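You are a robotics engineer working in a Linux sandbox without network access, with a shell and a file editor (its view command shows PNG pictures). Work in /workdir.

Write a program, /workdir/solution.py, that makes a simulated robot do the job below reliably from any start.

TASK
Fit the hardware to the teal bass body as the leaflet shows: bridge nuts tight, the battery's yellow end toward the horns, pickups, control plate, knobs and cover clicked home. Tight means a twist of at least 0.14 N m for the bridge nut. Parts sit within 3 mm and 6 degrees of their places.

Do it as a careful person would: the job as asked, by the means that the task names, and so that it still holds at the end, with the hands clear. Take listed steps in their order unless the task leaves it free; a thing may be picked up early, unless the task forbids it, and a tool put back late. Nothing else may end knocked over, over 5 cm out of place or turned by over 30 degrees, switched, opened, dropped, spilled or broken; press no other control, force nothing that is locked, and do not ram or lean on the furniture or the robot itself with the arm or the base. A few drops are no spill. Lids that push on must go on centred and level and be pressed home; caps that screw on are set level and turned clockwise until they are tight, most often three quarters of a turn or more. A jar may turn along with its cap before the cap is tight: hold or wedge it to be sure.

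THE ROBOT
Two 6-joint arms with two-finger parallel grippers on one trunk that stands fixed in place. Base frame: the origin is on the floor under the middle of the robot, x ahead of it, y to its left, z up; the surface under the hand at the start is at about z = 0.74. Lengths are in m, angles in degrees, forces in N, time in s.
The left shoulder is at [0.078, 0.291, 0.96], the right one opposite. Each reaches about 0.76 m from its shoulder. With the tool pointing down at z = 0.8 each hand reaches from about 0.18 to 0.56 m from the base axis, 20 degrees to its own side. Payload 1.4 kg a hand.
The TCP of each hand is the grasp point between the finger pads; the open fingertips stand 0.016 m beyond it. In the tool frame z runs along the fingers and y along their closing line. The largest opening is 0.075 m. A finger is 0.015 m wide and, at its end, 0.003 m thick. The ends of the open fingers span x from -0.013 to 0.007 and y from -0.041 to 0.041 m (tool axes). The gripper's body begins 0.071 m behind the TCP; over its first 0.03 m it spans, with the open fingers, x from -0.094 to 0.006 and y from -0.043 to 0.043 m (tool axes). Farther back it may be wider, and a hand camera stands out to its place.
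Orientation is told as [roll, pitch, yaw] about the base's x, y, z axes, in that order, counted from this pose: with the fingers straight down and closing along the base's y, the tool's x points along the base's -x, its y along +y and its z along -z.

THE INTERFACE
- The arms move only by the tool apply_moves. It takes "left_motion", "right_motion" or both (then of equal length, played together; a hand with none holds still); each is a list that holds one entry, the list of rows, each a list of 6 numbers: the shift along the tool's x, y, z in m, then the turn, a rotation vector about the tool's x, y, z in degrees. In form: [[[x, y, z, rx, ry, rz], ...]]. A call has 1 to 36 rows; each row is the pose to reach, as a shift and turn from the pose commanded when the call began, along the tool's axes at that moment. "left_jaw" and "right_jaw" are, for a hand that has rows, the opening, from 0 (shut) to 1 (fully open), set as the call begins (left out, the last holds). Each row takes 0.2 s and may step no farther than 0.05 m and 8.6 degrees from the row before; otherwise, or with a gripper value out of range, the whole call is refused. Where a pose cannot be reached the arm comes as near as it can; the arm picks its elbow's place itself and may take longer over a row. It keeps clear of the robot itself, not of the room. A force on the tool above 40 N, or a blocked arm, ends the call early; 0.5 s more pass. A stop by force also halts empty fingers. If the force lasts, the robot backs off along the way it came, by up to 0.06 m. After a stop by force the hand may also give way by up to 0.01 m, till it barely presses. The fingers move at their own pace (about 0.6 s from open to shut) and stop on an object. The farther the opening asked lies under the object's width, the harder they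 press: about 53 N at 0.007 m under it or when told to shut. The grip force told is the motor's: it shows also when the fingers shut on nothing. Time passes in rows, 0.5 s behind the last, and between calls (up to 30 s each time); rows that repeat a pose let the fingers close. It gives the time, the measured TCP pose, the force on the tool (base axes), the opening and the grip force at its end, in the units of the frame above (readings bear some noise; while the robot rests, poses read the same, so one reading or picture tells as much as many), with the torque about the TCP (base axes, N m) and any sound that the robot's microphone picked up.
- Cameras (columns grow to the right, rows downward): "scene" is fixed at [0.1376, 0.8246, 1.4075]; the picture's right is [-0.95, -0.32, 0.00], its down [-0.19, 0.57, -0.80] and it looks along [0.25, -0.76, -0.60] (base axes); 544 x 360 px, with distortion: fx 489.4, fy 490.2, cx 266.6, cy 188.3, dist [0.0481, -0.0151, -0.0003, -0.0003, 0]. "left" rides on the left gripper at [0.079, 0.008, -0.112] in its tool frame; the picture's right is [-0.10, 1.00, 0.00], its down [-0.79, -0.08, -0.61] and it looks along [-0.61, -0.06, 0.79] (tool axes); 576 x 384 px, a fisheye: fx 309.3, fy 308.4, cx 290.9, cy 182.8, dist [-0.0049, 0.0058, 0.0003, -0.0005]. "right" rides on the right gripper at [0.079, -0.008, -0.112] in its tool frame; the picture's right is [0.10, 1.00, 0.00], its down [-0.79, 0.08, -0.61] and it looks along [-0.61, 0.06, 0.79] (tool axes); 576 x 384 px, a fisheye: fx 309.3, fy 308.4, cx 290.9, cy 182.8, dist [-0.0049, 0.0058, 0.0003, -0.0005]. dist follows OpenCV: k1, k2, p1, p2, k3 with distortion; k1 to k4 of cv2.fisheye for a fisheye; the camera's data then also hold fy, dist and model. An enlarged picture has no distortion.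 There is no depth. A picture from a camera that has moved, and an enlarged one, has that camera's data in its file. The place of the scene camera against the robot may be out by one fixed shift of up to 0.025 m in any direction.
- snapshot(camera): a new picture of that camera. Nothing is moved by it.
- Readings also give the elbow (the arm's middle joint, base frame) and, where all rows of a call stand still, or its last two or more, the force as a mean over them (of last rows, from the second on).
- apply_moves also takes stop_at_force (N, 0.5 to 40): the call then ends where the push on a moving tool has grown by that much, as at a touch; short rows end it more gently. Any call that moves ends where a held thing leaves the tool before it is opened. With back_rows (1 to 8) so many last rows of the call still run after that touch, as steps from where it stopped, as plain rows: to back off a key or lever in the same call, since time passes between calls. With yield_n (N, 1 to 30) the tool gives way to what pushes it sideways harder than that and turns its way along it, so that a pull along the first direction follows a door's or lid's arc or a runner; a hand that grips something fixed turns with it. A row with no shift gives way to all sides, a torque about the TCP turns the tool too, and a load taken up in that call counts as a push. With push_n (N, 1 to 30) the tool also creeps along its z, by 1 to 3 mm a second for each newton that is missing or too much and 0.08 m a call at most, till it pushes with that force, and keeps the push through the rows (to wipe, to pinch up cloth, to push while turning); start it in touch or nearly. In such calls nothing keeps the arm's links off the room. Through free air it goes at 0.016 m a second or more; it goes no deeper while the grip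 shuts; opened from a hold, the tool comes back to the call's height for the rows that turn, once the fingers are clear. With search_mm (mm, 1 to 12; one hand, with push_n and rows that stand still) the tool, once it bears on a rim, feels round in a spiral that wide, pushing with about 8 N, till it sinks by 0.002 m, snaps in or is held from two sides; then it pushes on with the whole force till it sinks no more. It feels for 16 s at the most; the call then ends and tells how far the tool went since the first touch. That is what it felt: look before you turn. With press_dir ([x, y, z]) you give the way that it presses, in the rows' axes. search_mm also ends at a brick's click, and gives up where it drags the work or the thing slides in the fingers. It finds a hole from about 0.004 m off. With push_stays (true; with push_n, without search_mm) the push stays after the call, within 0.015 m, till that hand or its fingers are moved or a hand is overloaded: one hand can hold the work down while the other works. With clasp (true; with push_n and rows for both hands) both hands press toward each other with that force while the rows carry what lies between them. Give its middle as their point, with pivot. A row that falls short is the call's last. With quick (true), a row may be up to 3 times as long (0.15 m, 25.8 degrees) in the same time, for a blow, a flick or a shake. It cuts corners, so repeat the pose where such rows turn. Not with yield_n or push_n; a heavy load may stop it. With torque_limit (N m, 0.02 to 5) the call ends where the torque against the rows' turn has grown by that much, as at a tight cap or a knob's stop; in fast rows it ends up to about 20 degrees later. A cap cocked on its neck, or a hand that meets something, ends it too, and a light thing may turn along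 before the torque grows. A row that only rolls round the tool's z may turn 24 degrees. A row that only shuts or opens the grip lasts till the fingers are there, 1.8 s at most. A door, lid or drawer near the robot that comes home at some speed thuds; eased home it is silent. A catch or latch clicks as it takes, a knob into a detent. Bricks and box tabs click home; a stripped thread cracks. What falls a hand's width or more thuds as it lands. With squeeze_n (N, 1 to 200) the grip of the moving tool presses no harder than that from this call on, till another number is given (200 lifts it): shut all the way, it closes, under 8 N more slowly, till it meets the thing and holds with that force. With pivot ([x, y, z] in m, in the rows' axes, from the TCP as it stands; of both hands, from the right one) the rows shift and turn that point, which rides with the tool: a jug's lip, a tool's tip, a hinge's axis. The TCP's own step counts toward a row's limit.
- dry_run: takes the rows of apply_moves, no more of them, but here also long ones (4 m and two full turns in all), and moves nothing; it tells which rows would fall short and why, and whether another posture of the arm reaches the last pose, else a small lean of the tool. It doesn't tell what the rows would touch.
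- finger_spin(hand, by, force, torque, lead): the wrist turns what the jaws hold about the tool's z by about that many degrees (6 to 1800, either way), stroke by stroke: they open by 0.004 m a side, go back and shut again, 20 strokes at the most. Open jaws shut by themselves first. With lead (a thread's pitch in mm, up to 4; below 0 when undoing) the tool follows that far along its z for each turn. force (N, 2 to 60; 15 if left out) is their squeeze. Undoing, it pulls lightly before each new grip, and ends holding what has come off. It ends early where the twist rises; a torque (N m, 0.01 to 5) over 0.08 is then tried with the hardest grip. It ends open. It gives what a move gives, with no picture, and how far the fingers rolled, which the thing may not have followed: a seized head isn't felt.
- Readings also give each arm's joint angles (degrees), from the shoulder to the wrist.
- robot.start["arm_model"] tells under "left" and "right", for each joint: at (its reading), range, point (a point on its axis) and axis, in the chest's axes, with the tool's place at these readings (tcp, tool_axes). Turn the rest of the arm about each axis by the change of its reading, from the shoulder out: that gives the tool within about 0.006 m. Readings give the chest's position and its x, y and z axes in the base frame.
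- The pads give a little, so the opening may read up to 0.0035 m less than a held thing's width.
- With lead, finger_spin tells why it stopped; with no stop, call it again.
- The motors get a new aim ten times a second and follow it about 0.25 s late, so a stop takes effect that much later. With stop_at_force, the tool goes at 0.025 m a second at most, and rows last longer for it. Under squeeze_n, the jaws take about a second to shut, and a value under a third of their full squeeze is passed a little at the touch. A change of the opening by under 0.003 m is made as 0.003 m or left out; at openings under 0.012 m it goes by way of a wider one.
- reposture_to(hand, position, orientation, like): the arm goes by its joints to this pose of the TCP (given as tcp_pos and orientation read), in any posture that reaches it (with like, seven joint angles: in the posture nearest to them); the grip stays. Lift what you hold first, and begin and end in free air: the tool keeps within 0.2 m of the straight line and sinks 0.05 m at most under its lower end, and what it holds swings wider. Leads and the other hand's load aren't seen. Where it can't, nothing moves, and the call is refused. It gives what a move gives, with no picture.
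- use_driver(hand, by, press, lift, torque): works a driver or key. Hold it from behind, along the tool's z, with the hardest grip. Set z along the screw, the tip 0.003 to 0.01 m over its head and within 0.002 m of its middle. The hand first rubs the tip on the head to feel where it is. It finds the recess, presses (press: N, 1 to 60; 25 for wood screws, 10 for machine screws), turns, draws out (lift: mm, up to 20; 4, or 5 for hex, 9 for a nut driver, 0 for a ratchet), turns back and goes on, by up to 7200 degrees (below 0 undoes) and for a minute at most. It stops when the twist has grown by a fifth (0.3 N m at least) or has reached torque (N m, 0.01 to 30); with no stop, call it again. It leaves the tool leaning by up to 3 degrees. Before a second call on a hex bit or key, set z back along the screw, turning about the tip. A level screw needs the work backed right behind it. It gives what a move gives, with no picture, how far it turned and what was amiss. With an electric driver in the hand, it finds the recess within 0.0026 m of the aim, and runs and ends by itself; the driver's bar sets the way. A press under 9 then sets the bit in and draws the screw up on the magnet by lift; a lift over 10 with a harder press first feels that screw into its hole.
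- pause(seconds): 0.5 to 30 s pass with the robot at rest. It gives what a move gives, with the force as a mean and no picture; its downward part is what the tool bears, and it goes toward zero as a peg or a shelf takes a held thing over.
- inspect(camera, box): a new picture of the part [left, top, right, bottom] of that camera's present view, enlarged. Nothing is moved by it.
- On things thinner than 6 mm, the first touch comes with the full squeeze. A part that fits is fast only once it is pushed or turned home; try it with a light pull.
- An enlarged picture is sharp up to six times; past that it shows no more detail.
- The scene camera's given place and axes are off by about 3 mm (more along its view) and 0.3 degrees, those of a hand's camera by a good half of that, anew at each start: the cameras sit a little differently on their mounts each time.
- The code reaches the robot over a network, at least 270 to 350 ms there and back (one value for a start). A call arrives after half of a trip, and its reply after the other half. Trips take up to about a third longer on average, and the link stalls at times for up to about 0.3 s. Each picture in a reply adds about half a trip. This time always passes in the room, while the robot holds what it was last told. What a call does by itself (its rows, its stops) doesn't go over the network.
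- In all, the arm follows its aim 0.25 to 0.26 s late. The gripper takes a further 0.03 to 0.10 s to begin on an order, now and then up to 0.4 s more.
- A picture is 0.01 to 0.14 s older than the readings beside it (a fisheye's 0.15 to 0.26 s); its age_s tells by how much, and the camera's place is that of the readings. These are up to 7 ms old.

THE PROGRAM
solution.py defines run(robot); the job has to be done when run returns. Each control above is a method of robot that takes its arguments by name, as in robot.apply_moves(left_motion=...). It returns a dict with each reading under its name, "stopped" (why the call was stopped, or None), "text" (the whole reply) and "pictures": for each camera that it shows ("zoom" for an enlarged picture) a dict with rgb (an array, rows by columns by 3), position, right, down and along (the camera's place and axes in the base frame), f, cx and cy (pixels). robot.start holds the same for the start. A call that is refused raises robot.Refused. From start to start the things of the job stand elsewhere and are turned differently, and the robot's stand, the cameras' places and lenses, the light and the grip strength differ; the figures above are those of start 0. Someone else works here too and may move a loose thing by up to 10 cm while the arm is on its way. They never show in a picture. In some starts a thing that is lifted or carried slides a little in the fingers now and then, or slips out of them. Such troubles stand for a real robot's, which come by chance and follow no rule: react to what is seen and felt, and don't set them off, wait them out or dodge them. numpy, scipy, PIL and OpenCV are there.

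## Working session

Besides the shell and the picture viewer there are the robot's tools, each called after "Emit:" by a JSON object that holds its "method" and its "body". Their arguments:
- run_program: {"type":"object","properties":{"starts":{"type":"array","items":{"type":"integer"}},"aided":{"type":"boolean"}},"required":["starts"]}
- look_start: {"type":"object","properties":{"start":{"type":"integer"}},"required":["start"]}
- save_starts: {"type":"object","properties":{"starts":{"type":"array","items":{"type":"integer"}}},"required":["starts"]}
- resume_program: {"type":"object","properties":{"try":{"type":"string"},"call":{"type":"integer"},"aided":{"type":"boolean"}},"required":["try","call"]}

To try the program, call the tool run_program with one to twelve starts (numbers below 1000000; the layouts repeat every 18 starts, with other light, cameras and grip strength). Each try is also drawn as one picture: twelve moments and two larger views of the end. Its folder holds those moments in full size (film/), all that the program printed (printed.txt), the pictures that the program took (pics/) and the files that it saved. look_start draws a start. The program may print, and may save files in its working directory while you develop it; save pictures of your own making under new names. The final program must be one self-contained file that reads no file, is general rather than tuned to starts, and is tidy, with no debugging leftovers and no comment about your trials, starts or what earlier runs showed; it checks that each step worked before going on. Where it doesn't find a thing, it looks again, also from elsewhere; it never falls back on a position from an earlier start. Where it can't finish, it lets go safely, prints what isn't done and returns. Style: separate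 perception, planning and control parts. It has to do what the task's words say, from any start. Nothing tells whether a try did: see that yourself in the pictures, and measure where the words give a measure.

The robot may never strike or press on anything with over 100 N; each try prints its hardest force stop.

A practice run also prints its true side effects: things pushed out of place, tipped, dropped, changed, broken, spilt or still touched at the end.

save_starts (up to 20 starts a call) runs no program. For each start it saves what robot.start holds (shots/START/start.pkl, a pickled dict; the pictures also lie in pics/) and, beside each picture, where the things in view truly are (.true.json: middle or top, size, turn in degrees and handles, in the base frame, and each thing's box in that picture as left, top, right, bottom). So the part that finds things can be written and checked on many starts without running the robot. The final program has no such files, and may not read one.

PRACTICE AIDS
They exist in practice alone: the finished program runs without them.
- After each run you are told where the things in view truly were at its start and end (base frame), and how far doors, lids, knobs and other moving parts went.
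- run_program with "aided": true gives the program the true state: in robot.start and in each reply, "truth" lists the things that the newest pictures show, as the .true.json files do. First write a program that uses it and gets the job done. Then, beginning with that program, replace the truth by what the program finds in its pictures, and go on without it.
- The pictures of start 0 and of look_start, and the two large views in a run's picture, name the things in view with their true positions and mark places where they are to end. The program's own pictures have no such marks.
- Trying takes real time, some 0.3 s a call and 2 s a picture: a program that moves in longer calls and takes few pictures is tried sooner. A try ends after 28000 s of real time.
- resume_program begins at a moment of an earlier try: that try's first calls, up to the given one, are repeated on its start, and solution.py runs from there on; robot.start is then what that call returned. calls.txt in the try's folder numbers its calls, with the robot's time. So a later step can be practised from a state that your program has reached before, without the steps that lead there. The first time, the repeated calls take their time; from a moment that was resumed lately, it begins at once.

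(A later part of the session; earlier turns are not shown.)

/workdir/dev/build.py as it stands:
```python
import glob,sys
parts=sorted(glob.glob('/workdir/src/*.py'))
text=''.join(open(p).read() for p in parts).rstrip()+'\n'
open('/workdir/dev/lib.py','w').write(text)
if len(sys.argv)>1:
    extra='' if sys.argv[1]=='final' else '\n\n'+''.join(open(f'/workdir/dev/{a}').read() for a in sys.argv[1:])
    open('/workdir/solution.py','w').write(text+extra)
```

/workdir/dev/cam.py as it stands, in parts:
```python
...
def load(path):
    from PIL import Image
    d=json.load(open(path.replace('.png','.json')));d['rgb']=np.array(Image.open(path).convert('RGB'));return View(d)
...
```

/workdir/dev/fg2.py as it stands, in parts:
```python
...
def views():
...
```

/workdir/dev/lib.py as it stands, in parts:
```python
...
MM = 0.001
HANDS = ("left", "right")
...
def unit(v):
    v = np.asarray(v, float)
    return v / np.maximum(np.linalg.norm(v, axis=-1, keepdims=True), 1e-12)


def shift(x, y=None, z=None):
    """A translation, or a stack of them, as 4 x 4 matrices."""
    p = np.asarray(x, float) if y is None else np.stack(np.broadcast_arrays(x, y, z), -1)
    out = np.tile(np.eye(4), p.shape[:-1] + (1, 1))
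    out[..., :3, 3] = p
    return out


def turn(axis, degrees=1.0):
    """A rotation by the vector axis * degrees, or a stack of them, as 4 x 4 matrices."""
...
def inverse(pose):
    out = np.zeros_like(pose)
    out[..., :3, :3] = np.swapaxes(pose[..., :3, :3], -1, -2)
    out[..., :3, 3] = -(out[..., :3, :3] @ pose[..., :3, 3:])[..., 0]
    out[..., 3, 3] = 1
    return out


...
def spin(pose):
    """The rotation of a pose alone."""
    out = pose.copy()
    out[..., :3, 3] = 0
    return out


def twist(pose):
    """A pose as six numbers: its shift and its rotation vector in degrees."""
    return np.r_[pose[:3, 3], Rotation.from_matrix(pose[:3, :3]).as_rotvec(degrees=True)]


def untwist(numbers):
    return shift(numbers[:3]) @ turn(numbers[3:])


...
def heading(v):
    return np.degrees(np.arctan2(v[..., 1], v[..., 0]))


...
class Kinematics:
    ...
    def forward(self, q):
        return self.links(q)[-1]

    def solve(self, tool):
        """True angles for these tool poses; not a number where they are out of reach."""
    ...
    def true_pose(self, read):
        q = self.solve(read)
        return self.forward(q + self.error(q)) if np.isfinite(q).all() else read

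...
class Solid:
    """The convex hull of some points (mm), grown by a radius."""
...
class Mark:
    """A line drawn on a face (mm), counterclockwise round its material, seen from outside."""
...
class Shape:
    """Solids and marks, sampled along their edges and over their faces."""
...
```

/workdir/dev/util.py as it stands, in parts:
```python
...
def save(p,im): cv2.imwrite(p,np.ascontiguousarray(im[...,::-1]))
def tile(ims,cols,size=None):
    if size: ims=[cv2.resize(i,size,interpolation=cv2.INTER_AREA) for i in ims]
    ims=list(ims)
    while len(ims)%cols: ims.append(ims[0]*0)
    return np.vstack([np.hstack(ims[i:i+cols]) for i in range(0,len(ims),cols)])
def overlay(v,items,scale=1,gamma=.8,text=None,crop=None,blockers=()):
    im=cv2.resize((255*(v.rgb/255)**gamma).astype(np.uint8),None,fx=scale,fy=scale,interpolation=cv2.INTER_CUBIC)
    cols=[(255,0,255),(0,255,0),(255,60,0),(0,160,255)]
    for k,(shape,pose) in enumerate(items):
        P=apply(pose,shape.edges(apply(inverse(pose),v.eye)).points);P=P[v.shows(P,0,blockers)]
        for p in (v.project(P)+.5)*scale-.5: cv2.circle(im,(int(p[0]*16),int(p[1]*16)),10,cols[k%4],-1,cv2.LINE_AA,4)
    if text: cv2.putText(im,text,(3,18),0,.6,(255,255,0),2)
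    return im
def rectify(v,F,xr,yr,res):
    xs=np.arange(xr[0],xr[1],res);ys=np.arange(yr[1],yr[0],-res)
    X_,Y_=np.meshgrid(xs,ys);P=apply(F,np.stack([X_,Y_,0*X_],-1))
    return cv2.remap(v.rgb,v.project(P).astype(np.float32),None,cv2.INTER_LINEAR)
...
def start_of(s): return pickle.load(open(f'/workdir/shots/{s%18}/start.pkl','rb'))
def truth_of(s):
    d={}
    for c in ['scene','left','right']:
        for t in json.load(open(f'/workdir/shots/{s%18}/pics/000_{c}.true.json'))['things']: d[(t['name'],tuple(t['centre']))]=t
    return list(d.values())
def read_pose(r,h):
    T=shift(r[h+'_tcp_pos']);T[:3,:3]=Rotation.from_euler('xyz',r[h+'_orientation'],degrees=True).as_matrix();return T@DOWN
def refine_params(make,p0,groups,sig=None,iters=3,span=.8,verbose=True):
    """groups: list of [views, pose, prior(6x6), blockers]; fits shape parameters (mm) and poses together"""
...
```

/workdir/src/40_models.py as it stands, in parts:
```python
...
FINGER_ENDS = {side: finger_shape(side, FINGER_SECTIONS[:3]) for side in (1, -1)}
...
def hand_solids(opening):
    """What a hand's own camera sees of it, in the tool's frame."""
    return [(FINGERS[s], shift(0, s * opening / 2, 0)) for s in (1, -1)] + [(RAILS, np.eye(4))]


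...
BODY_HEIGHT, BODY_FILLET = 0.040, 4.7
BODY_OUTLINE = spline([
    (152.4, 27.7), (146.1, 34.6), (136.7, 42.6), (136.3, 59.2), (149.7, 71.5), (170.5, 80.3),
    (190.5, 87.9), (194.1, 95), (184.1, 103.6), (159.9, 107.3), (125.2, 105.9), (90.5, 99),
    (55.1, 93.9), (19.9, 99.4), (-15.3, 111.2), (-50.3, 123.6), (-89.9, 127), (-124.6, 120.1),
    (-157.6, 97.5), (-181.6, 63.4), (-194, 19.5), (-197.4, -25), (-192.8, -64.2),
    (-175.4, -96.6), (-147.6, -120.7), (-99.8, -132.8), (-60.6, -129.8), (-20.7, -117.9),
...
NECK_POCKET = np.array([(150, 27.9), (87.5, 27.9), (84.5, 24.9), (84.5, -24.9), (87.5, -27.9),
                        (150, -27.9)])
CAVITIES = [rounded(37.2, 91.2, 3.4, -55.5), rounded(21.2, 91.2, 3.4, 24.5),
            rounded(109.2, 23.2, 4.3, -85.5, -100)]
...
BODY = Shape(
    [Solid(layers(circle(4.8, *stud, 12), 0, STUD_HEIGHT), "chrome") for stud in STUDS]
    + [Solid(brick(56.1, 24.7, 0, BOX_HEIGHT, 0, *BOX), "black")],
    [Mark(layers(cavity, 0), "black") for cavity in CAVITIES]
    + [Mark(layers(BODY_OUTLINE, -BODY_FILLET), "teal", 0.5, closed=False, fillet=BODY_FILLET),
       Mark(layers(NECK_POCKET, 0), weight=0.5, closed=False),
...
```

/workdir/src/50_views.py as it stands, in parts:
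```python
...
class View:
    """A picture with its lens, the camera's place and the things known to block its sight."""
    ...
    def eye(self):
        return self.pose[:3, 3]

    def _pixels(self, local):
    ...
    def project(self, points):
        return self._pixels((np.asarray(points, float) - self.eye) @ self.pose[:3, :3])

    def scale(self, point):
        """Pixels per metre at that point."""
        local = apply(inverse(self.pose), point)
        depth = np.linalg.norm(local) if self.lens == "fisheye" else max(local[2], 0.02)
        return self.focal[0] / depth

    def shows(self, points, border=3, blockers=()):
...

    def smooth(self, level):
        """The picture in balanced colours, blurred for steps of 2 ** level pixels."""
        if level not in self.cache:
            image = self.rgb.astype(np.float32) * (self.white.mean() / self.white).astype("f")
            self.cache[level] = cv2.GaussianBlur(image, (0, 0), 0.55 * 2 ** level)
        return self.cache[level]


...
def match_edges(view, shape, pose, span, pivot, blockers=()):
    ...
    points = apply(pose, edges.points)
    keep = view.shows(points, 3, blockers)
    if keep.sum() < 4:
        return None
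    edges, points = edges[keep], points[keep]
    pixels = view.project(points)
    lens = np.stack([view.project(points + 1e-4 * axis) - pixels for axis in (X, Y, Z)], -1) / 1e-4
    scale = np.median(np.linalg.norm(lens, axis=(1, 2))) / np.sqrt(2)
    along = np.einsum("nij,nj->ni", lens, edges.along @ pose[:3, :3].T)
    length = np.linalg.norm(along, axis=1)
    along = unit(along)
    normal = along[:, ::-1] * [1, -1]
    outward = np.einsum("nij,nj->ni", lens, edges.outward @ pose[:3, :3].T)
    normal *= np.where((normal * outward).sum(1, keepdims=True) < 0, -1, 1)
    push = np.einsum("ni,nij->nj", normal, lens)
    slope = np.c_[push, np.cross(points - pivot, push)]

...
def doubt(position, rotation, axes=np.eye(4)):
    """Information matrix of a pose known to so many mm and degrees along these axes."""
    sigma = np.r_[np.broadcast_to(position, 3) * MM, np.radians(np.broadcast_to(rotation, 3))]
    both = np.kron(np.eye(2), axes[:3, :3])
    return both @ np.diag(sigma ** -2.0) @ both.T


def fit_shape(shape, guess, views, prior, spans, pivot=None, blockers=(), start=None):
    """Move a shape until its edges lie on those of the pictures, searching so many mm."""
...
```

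View /tmp/a.png

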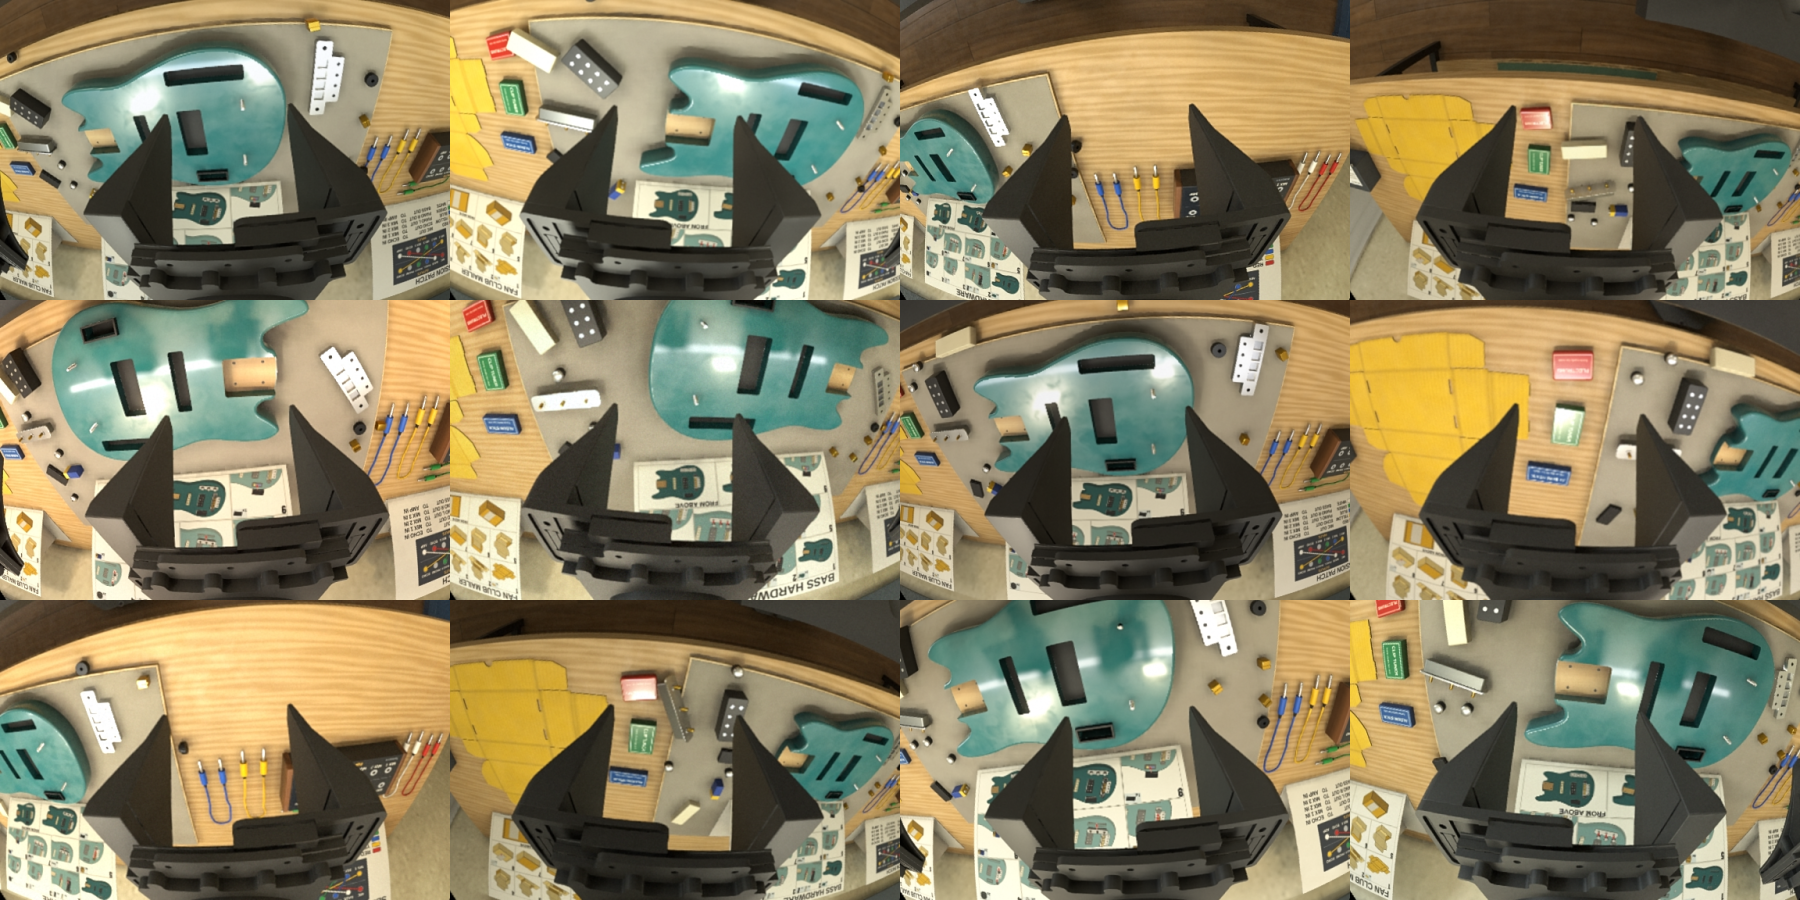

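```bash
cd /workdir; python3 - <<'EOF'
import re
p='src/50_views.py';s=open(p).read()
s=s.replace('''    def scale(self, point):''','''    def rays(self, pixels):
        """Directions (base axes) in which these pixels look."""
        flat = (np.asarray(pixels, float) - self.centre) / self.focal
        guess = flat.copy()
        for _ in range(5):
            r = np.linalg.norm(guess, axis=-1, keepdims=True) + 1e-12
            local = np.concatenate([guess * np.sin(r) / r, np.cos(r)] if self.lens == "fisheye"
                                   else [guess, np.ones_like(r)], -1)
            guess += flat - (self._pixels(local) - self.centre) / self.focal
        return unit(local) @ self.pose[:3, :3].T

    def ground(self, pixels, height):
        """Where these pixels lie on the level at that height."""
        rays = self.rays(pixels)
        return self.eye + rays * (height - self.eye[2]) / np.minimum(rays[..., 2:], -0.05)

    def scale(self, point):''')
s=s.replace('''    def smooth(self, level):''','''    def clear(self):
        """The pixels that the camera's own hand does not cover."""
        if "clear" not in self.cache:
            columns, rows = (np.arange(1.5, n, 4) for n in self.size)
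            far = self.eye + self.rays(np.stack(np.meshgrid(columns, rows), -1).reshape(-1, 2))
            mask = self.shows(far, 0).reshape(len(rows), -1).astype(np.uint8)
            mask = cv2.erode(mask, np.ones((3, 3), np.uint8))
            self.cache["clear"] = cv2.resize(mask, tuple(self.size.tolist())) > 0
        return self.cache["clear"]

    def smooth(self, level):''')
open(p,'w').write(s)
EOF
cat > src/54_body.py <<'EOF'
# ======================================================================================
# Perception: the bass body, and the arms' errors as measured against it
# ======================================================================================

class Grid:
    """Square cells over the workplace; rows run along the base's x."""

    LOW, HIGH = np.array([-0.3, -0.9]), np.array([1.1, 0.9])

    def __init__(self, cell):
        self.cell = cell
        self.shape = tuple(np.round((self.HIGH - self.LOW) / cell).astype(int))

    def place(self, index):
        return self.LOW + (np.asarray(index) + 0.5) * self.cell

    def index(self, points):
        cells = ((points[..., :2] - self.LOW) / self.cell).astype(int)
        return tuple(np.clip(cells[..., k], 0, self.shape[k] - 1) for k in (0, 1))

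    def points(self, height):
        places = self.place(np.stack(np.indices(self.shape), -1))
        return np.concatenate([places, np.full(self.shape + (1,), height)], -1)

    def fill(self, image, outline, value):
        cells = (outline[:, :2] - self.LOW) / self.cell - 0.5
        cv2.fillPoly(image, [np.round(cells[:, ::-1] * 16).astype(np.int32)], value, shift=4)

    def lay_out(self, view, image, height):
        """An image of that view spread over the level at this height; zero where unseen."""
        points = self.points(height)
        ahead = (points - view.eye) @ view.pose[:3, 2] > 0.03
        pixels = np.where(ahead[..., None], view.project(points), -9).astype(np.float32)
        return cv2.remap(image.astype(np.float32), pixels, None, cv2.INTER_LINEAR)


def teal(view):
    red, green, blue = np.moveaxis(view.smooth(0) + 8, -1, 0)
    return (green > 1.15 * red) & (blue > 1.1 * red) & (blue < 1.25 * green) & (green > 40)


def spot_body(views, height):
    """The level pose at which the body's outline and cavities best match the teal in view."""
    grid, half = Grid(0.005), 50
    seen = sum(grid.lay_out(view, view.clear() * (teal(view) - 0.4), height) for view in views)
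    best = (0.0, None)
    for yaw in range(0, 360, 5):
        def cells(outline):
            turned = outline * MM @ turn(Z, yaw)[:2, :2].T / grid.cell + half
            return [np.round(turned[:, ::-1] * 16).astype(np.int32)]
        pattern = np.zeros((2 * half + 1,) * 2, np.float32)
        cv2.polylines(pattern, cells(BODY_OUTLINE), True, -1, 12, shift=4)
        cv2.fillPoly(pattern, cells(BODY_OUTLINE * 1.03), 1, shift=4)
        for hollow in CAVITIES + [NECK_POCKET]:
            cv2.fillPoly(pattern, cells(hollow), -1, shift=4)
        score = cv2.matchTemplate(seen, pattern, cv2.TM_CCORR)
        if score.max() > best[0]:
            x, y = grid.place(np.array(np.unravel_index(score.argmax(), score.shape)) + half)
            best = (score.max(), shift(x, y, height) @ turn(Z, yaw))
    return best[1]


def fit_body(views, guess, position, rotation, blockers=()):
    """Fit the body from a guess that is good to so many mm and degrees."""
    spans = [span for span in (24, 16, 12, 8, 6, 4, 3, 2) if span < 3 * position] + [1.5, 1, 1]
    return fit_shape(BODY, guess, views, doubt(position, rotation), spans, blockers=blockers)


def sight_body(views, guess, position, rotation):
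    """The body in these views, from the guess or else by a search; None if it is not there."""
    def trials():
        if guess is not None:
            yield fit_body(views, guess, position, rotation)
        spot = spot_body(views[:1], TABLE_HEIGHT + MAT_THICKNESS + BODY_HEIGHT)
        if spot is not None:
            for dx, dy in ((0, 0), (1, 1), (-1, -1), (1, -1), (-1, 1)):
                yield fit_body(views, shift(dx * 0.012, dy * 0.012, 0) @ spot, 20, 4)
    return next((fit for fit in trials() if fit.support > 0.6 and fit.length > 0.35), None)


def fit_mount(views):
    """How a hand's camera truly sits, from views (in the tool's frame) of its own fingers."""
    error = np.eye(4)
    for spans in ((6, 4, 3), (2, 1.5), (1, 0.7), (0.7, 0.5)):
        prior = doubt(2.0, 0.1)
        total, pull = prior.copy(), np.zeros(6)
        for view, opening in views:
            shape = Shape([Solid((solid.corners + [0, side * opening / 2, 0]) / MM, "black")
                           for side in (1, -1) for solid in FINGER_ENDS[side].solids], step=1.5,
                          creases=0)
            fit = fit_shape(shape, np.eye(4), [view], prior, spans, start=error)
            move = twist(fit.pose) * np.repeat([1, np.pi / 180], 3)
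            total += fit.information
            pull += (fit.information + prior) @ move
        error = untwist(np.linalg.solve(total, pull) * np.repeat([1, 180 / np.pi], 3))
    return inverse(error)


@dataclass
class Sighting:
    """The body's pose in the tool's frame, how sure that is, and what the joints read then."""
    hand: str
    joints: np.ndarray
    body: np.ndarray
    information: np.ndarray


def calibrate(kinematics, sightings, body):
    """Set each arm's offsets and sag so that all sightings agree on one level body.

    Returns the body's pose and each sighting's disagreement, in standard deviations.
    """
    play = np.linalg.inv(doubt(0.6, 0.15))
    whiten = [np.linalg.cholesky(np.linalg.inv(
        4 * np.linalg.inv(s.information + doubt(50, 10)) + play)).T for s in sightings]
    height = TABLE_HEIGHT + MAT_THICKNESS + BODY_HEIGHT
    spread = np.tile(np.r_[[1.5] * 3, [2.5] * 3, [0.7] * 3], 2)

    def misses(numbers):
        pose = shift(numbers[:3] * MM) @ turn(Z, numbers[3])
        rows = np.zeros((len(sightings), 6))
        for hand, own in zip(HANDS, numbers[4:].reshape(2, 9)):
            arm = kinematics[hand]
            arm.offset, arm.sag = own[:6], own[6:]
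            mine = [k for k, s in enumerate(sightings) if s.hand == hand]
            if mine:
                q = np.array([sightings[k].joints for k in mine])
                seen = arm.forward(q + arm.error(q)) @ np.array([sightings[k].body for k in mine])
                turned = Rotation.from_matrix(seen[:, :3, :3] @ pose[:3, :3].T).as_rotvec()
                rows[mine] = np.c_[seen[:, :3, 3] - pose[:3, 3], turned]
        return pose, np.einsum("nij,nj->ni", whiten, rows)

    def residuals(numbers):
        return np.r_[misses(numbers)[1].ravel(), numbers[4:] / spread,
                     (numbers[2] - height / MM) / 3]

    first = np.r_[body[:3, 3] / MM, heading(body[:3, 0]),
                  np.concatenate([np.r_[kinematics[h].offset, kinematics[h].sag] for h in HANDS])]
    pose, rows = misses(least_squares(residuals, first, loss="soft_l1", f_scale=3).x)
    return pose, np.linalg.norm(rows, axis=1)


EOF
cat >> src/40_models.py <<'EOF'
TABLE_HEIGHT, MAT_THICKNESS = 0.74, 0.012


EOF
python3 dev/build.py; cd dev; cat >> util.py <<'EOF'
def hand_view(pic,r,h,kin=None,mount=np.eye(4),opening=None):
    v=View(pic);A=read_pose(r,h);C=mount@inverse(A)@v.told
    v.hand,v.read=h,A;v.local=C
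    v.pose=(kin.true_pose(A) if kin else A)@C
    v.blockers=[(s,inverse(C)@p) for s,p in hand_solids(r[h+'_width'])]
    return v
EOF
cat > t1.py <<'EOF'
from util import *
ims=[]
for s in range(18):
    st=start_of(s);tr=[t for t in truth_of(s) if t['name']=='bass body'][0];o=f'{s} {tr["centre"][:2]} {tr["yaw"]}'
    for h in HANDS:
        v=hand_view(st['pictures'][h],st,h);t=time.time()
        sp=spot_body([v],.792);f=sight_body([v],None,0,0)
        o+=' | spot %s %.0f '%(sp[:2,3].round(2),heading(sp[:3,0]))+('none' if f is None else '%.2f %.2f %s'%(f.support,f.length,(twist(spin(f.pose)@turn(Z,-tr['yaw']))[3:]).round(1)))+' %.1fs'%(time.time()-t)
        if s in(1,6,9,13): ims.append(overlay(v,[(BODY,f.pose if f else sp)]))
    print(o)
save('/tmp/a.png',tile(ims,3))
EOF
python3 t1.py
```

```text
0 [0.443, 0.026] -90.0 | spot [0.42 0.02] -90 0.84 1.25 [-0.5  2.8 -0.9] 0.5s | spot [0.43 0.01] -90 0.84 0.88 [ 0.4  2.5 -0.7] 0.4s
1 [0.493, -0.124] -90.0 | spot [ 0.45 -0.06] -80 none 0.8s | spot [ 0.48 -0.11] -90 0.83 1.01 [ 0.5 -0.4  1.7] 0.4s
2 [0.343, -0.024] -90.0 | spot [ 0.34 -0.04] -95 0.80 1.18 [-1.1  1.6 -3.1] 0.4s | spot [ 0.35 -0.04] -90 0.84 1.41 [-2.2  0.7 -1.6] 0.4s
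3 [0.443, -0.024] -90.0 | spot [ 0.45 -0.05] -100 0.81 1.09 [-1.9 -2.5 -2.2] 0.4s | spot [ 0.44 -0.05] -90 0.82 0.86 [-2.2  0.7 -0.2] 0.4s
4 [0.399, 0.079] -93.0 | spot [0.35 0.07] -100 0.82 1.20 [ 0.6  0.3 -5.3] 0.4s | spot [0.42 0.05] -95 0.80 0.67 [-0.7 -2.9 -1.2] 0.4s
5 [0.465, -0.02] -92.0 | spot [ 0.46 -0.02] -95 0.84 1.22 [-0.3 -0.3 -0.8] 0.4s | spot [ 0.46 -0.01] -90 0.82 0.90 [ 1.4 -0.   1.6] 0.3s
6 [0.337, 0.056] 88.0 | spot [0.34 0.07] 90 0.81 1.33 [ 0.7 -1.4  1.1] 0.3s | spot [0.3  0.02] 90 0.82 1.19 [-3.9  3.3  4.9] 0.3s
7 [0.343, -0.024] -90.0 | spot [ 0.36 -0.03] -85 0.77 1.36 [-1.5 -1.2  5. ] 0.3s | spot [ 0.34 -0.02] -90 0.84 1.31 [1.2 0.2 3.4] 0.3s
8 [0.393, -0.124] -90.0 | spot [ 0.4  -0.12] -90 0.80 1.27 [1.6 0.6 1.2] 0.4s | spot [ 0.38 -0.14] -90 0.82 1.37 [-0.8  1.7  1.8] 0.5s
9 [0.393, -0.024] -90.0 | spot [ 0.38 -0.03] -90 0.82 1.24 [-0.4  2.4 -1.7] 0.5s | spot [ 0.4  -0.07] -90 0.80 0.90 [-1.4 -2.1 -1.1] 0.5s
10 [0.393, -0.024] -90.0 | spot [ 0.39 -0.03] -90 0.84 0.94 [-0.6  2.5  0.8] 0.5s | spot [ 0.4  -0.02] -90 0.82 1.39 [ 0.1 -1.1 -0.6] 0.4s
11 [0.493, -0.074] -90.0 | spot [ 0.52 -0.07] -90 0.86 1.01 [ 0.4 -1.5  2.3] 0.5s | spot [ 0.44 -0.1 ] -85 0.81 1.03 [-0.4  1.6  2.2] 0.5s
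12 [0.443, 0.026] -90.0 | spot [0.44 0.01] -90 0.79 1.15 [-1.7 -0.2  0.4] 0.5s | spot [0.43 0.02] -95 0.85 0.92 [ 1.9  3.7 -2.2] 0.5s
13 [0.446, -0.08] -94.0 | spot [ 0.45 -0.08] -90 0.83 1.04 [-0.3  0.7  0.7] 0.4s | spot [ 0.42 -0.19] -95 0.82 1.17 [-3.8  1.6 -1.6] 0.5s
14 [0.357, -0.069] -90.0 | spot [ 0.36 -0.06] -90 0.82 1.34 [1.2 1.9 0.7] 0.5s | spot [ 0.37 -0.08] -95 0.84 1.43 [ 0.7 -0.1 -3.8] 0.5s
15 [0.343, -0.024] -90.0 | spot [ 0.36 -0.05] -90 0.79 1.33 [-2.5 -2.1  2.2] 0.5s | spot [ 0.36 -0.01] -90 0.83 1.36 [ 1.3 -4.  -1.3] 0.5s
16 [0.443, -0.024] -90.0 | spot [ 0.46 -0.04] -90 0.84 1.21 [-0.5 -2.  -0.2] 0.5s | spot [ 0.4  -0.05] -85 0.78 0.86 [0.  3.8 1.5] 0.4s
17 [0.331, 0.072] -89.0 | spot [0.33 0.06] -85 0.80 1.35 [-1.4 -0.7  2.4] 0.4s | spot [0.35 0.1 ] -90 0.82 1.40 [ 2.  -3.   0.3] 0.4s
```

View /tmp/a.png

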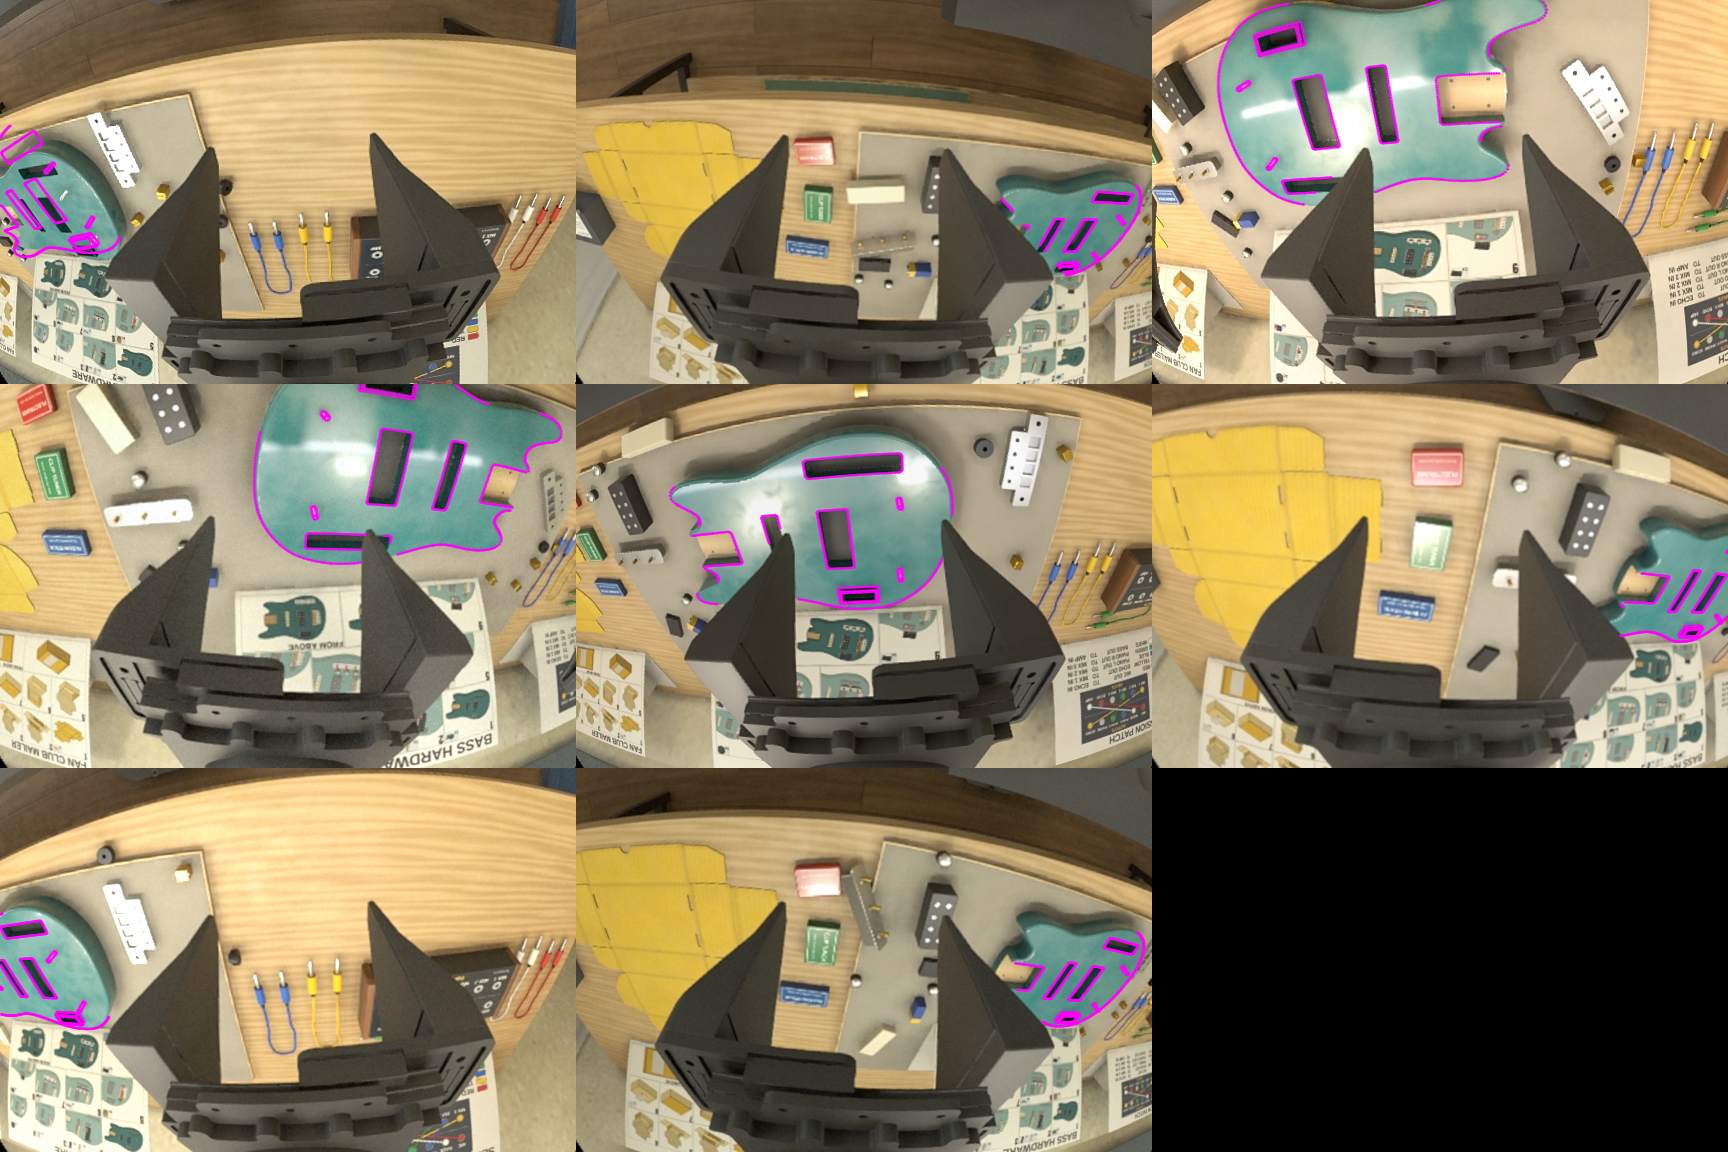

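```bash
cd /workdir/dev; cat > t2.py <<'EOF'
from util import *
V={}
for s in range(18):
    st=start_of(s)
    for h in HANDS:
        v=hand_view(st['pictures'][h],st,h);f=sight_body([v],None,0,0)
        if f: 
            v.pose=(turn(Z,90) if s==6 else turn(Z,-90))@inverse(f.pose)@v.pose;V[s,h]=v
pickle.dump(V,open('/tmp/V.pkl','wb'))
xr=(-.25,.45);yr=(-.55,.55)
ims=[grid(rectify(V[k],shift(0,0,-.04),xr,yr,.0012),xr,yr,.0012,.1) for k in [(0,'left'),(15,'right'),(6,'right'),(17,'left'),(13,'right'),(4,'left')]]
save('/tmp/a.png',tile(ims,3))
EOF
python3 t2.py
```

```text
(no output)
```

View /tmp/a.png

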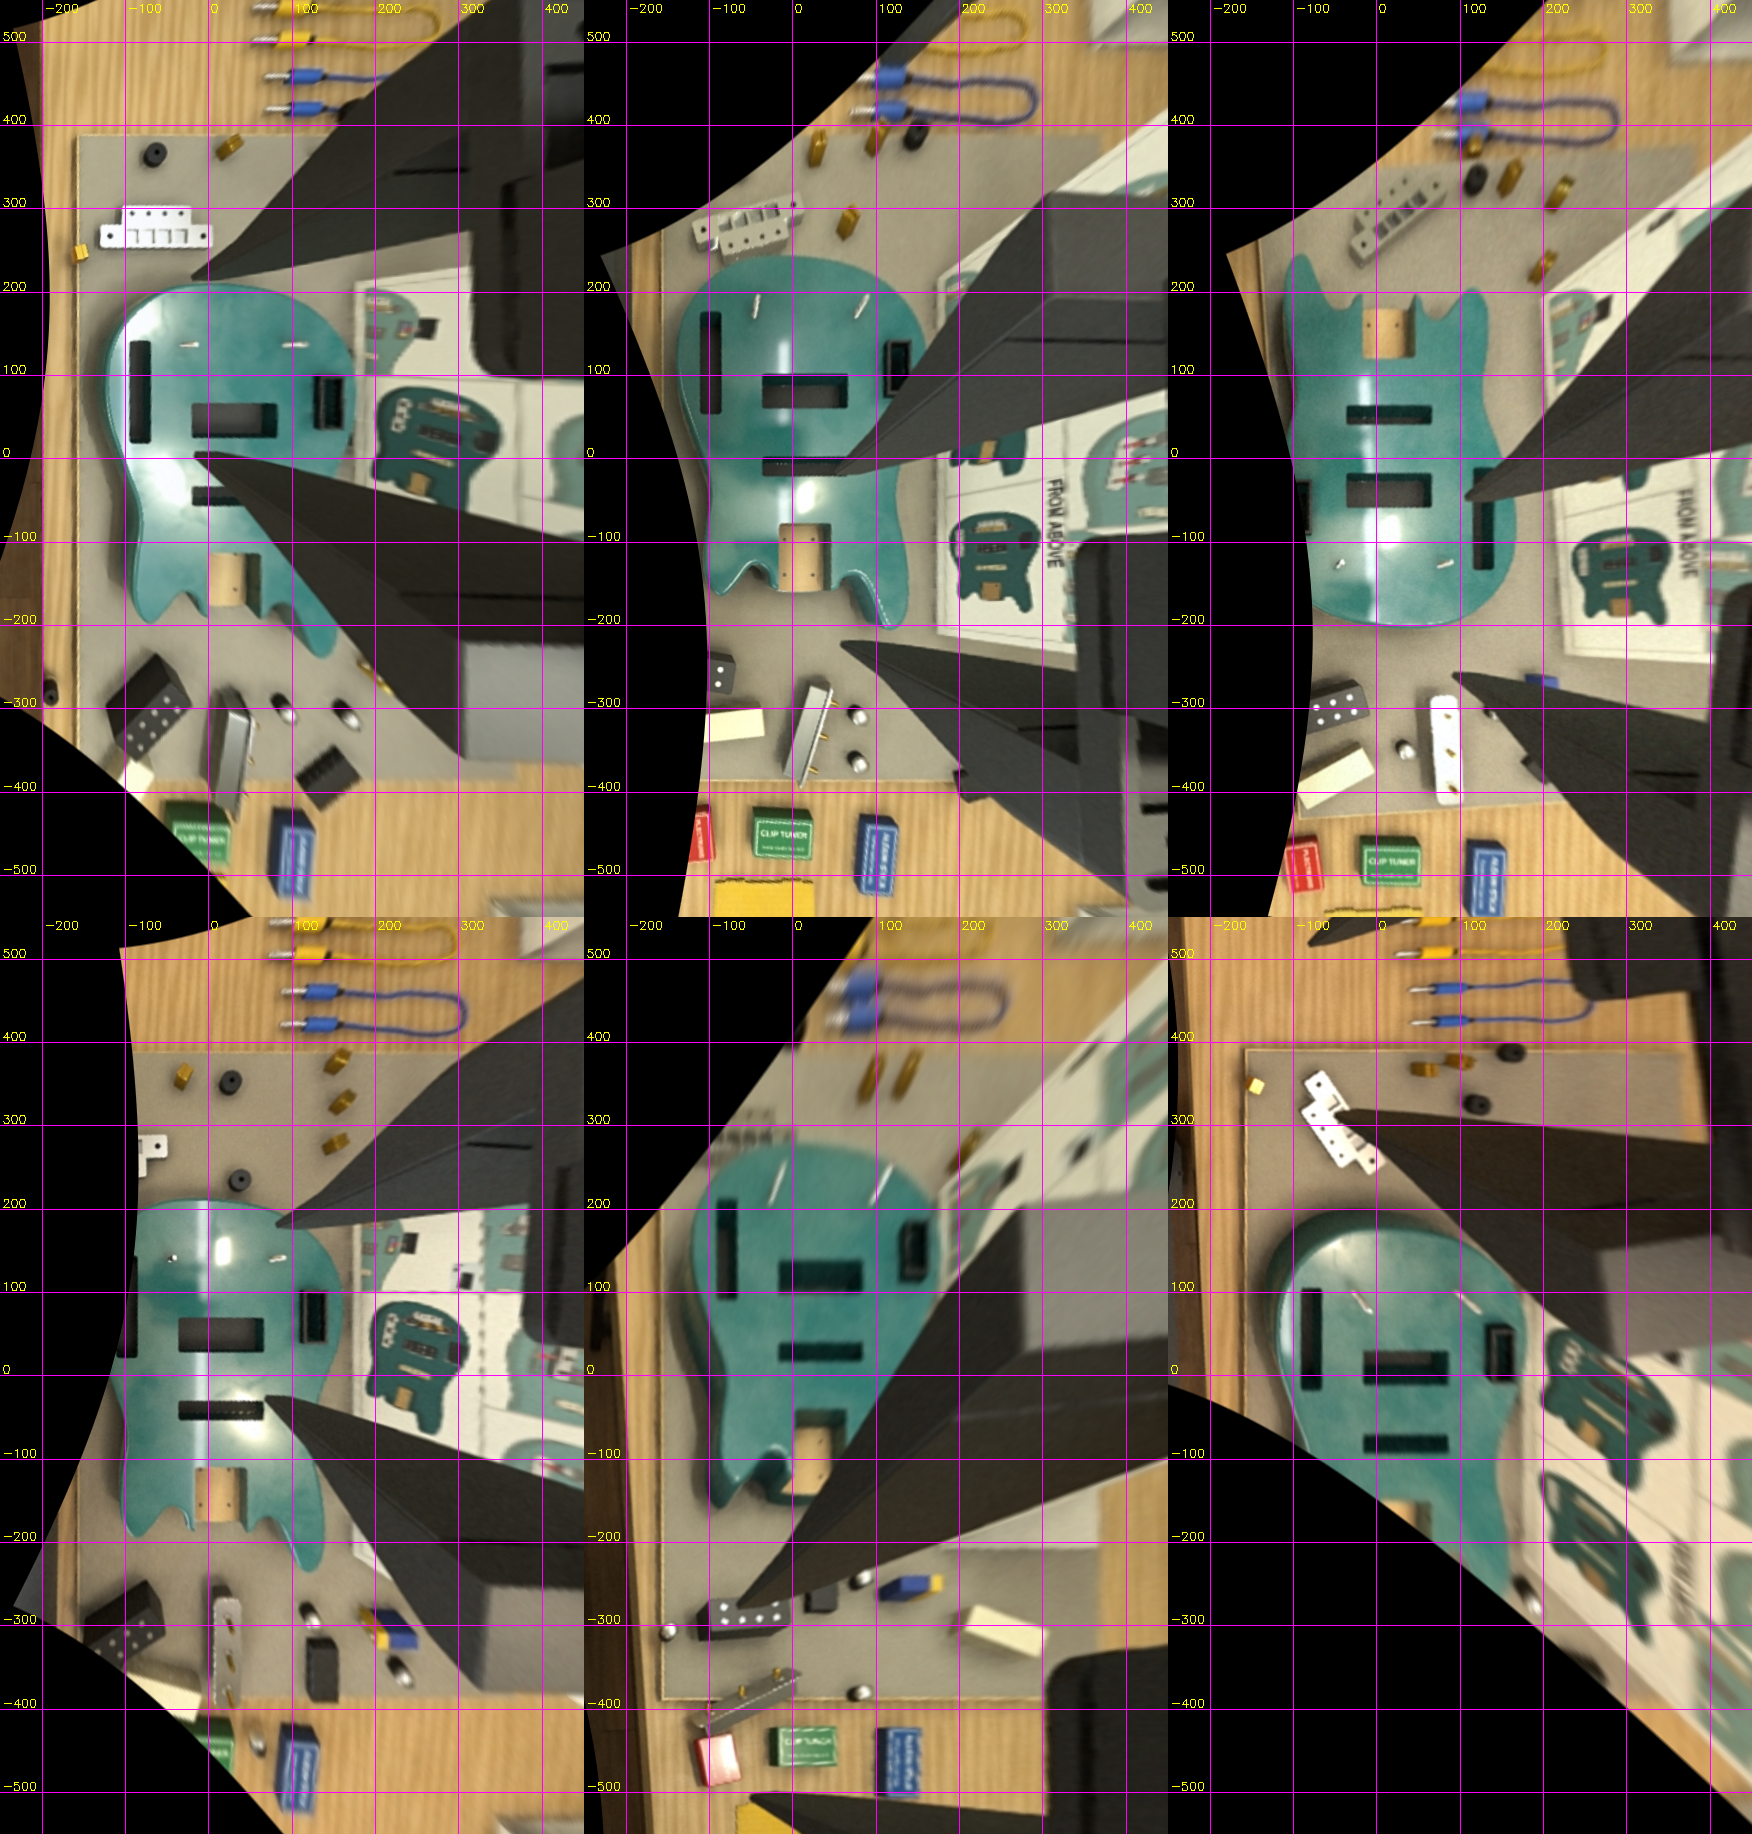

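```bash
cd /workdir/dev; cat > t3.py <<'EOF'
from util import *
V=pickle.load(open('/tmp/V.pkl','rb'))
S={}
for s in range(18):
    st=start_of(s);v=View(st['pictures']['scene']);tr=[t for t in truth_of(s) if t['name']=='bass body'][0]
    g=shift(*tr['centre'][:2],.792)@turn(Z,tr['yaw'])@shift(.002,.005,0)
    f=fit_shape(BODY,g,[v],doubt(15,.3),(20,14,10,6,4,3,2,2))
    if f.support>.55 and s!=6: v.pose=turn(Z,-90)@inverse(f.pose)@v.pose;S[s]=v
print(list(S))
v=S[0]
for px,y in (((5,105),.212),((150,32),-.212),((108,243),.212)):
    r=v.rays(px);print((v.eye+r*(y-v.eye[1])/r[1])*1000)
def make(x0=-160,x1=370,w=392,fx=175,lw=212,tx=315,tz=250,bx=355,y0=0,rim=2.5):
    n=unit([-(tz),0,tx-fx])
    return Shape([Solid([(x,y,z) for x in(x0,x1) for y in(y0-w,y0+w) for z in(-52,-40)])],[Mark(np.array([(fx,y0+lw,-38),(fx,y0-lw,-38),(tx,y0-lw,tz-40),(tx,y0+lw,tz-40)]),normal=n)],step=6,creases=1)
groups=[[[v],np.eye(4),doubt(.5,.1),()] for k,v in list(V.items())+[((s,),v) for s,v in S.items()] if k[0]!=6]
p=dict(x0=-160,x1=370,w=392,fx=175,lw=212,tx=315,tz=250,y0=0)
p=refine_params(make,p,groups,iters=3,span=10,sig={k:20 for k in p})
p=refine_params(make,p,groups,iters=2,span=4,sig={k:20 for k in p})
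save('/tmp/a.png',tile([overlay(v,[(make(**p),np.eye(4))],1.1) for v in list(S.values())[:6]],3))
EOF
python3 t3.py
```

```text
[0, 1, 2, 3, 4, 7, 8, 9, 10, 11, 12, 13, 14, 15, 17]
[349.84 212.   231.69]
[ 313.75 -212.    222.72]
[213.67 212.   -43.17]
support 0.61 x0=-157.82(0.08) x1=367.91(0.16) w=389.67(0.06) fx=171.58(0.10) lw=210.95(0.05) tx=310.56(0.14) tz=250.54(0.10) y0=0.63(0.08)
support 0.63 x0=-156.95(0.08) x1=368.53(0.16) w=389.48(0.06) fx=171.87(0.10) lw=210.70(0.05) tx=309.93(0.14) tz=251.11(0.10) y0=0.76(0.08)
```

View /tmp/a.png

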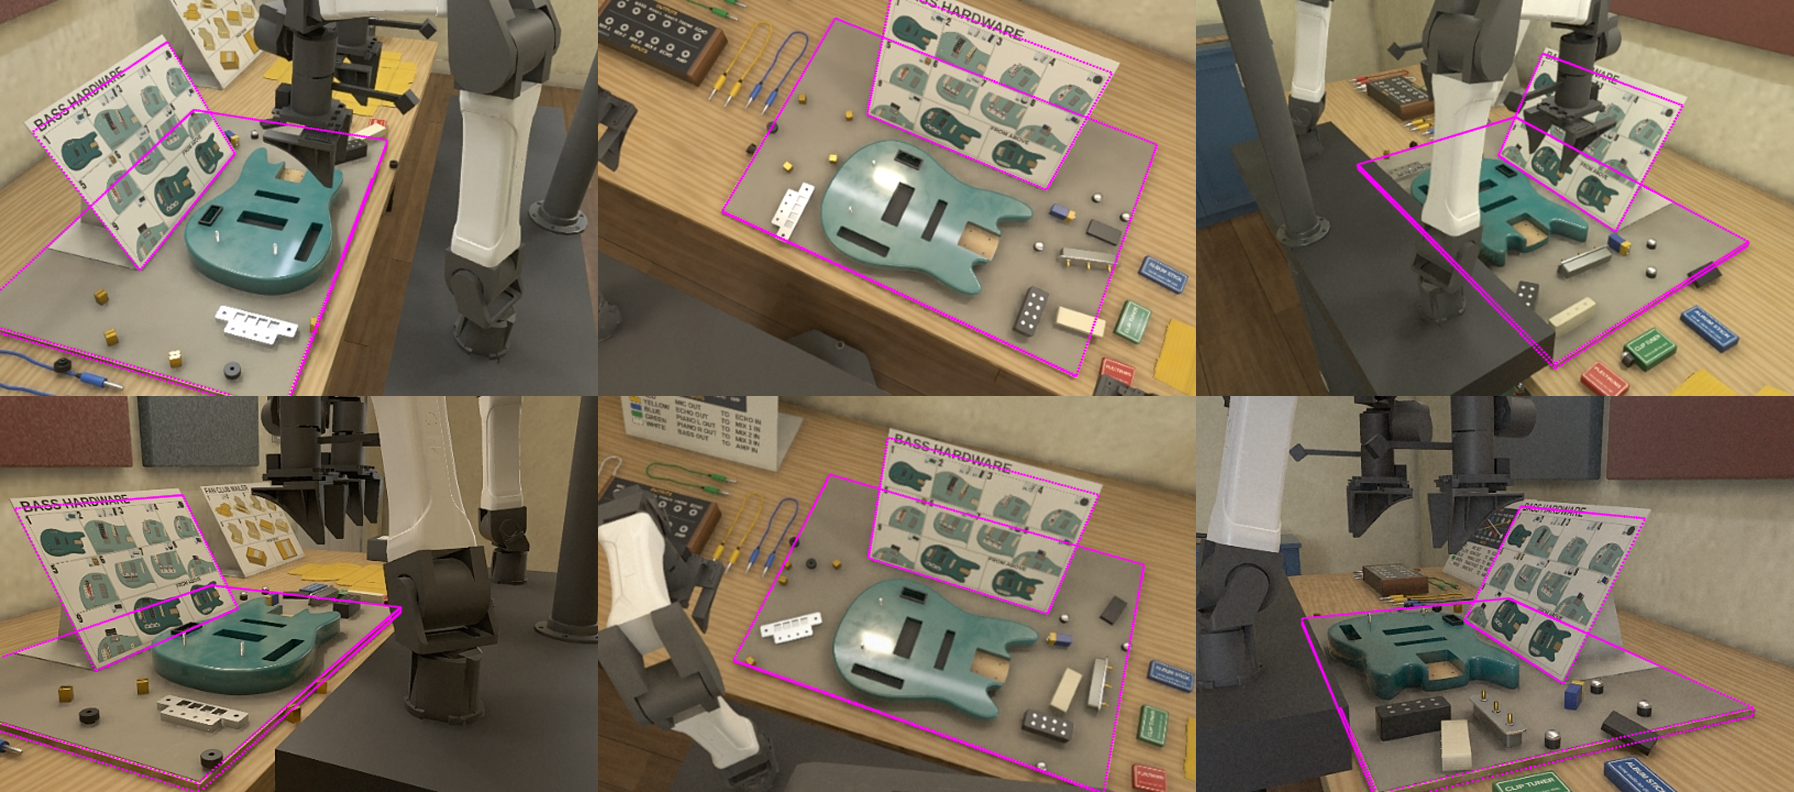

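```bash
cd /workdir/dev; cat > t4.py <<'EOF'
from util import *
S={}
for s in range(18):
    st=start_of(s);v=View(st['pictures']['scene']);tr=[t for t in truth_of(s) if t['name']=='bass body'][0]
    g=shift(*tr['centre'][:2],.792)@turn(Z,tr['yaw'])@shift(.002,.000,0)
    f=fit_shape(BODY,g,[v],doubt(15,.3),(20,14,10,6,4,3,2,2))
    if f.support>.55: v.pose=g@inverse(f.pose)@v.pose;S[s]=v
def make(x1=130,x0=-150,w=420,z1=890,z0=800): return Shape([Solid([(x,y,z) for x in(x0,x1) for y in(-w,w) for z in(z0,z1)],'black')],step=8,creases=1)
groups=[[[v],np.eye(4),doubt(2,.1),()] for v in S.values()]
p=dict(x1=125,x0=-150,w=420,z1=880,z0=800)
for sp in(25,15,6): p=refine_params(make,p,groups,iters=3,span=sp,sig={k:40 for k in p})
save('/tmp/a.png',tile([overlay(v,[(make(**p),np.eye(4))],.8) for v in list(S.values())[:8]],4))
EOF
python3 t4.py
```

```text
support 0.14 x1=128.34(0.27) x0=-156.22(0.35) w=419.53(0.37) z1=874.44(0.52) z0=808.81(0.57)
support 0.17 x1=130.80(0.27) x0=-157.41(0.38) w=419.95(0.35) z1=872.71(0.44) z0=808.70(0.49)
support 0.18 x1=134.36(0.27) x0=-155.25(0.37) w=422.23(0.34) z1=870.90(0.46) z0=807.23(0.49)
```

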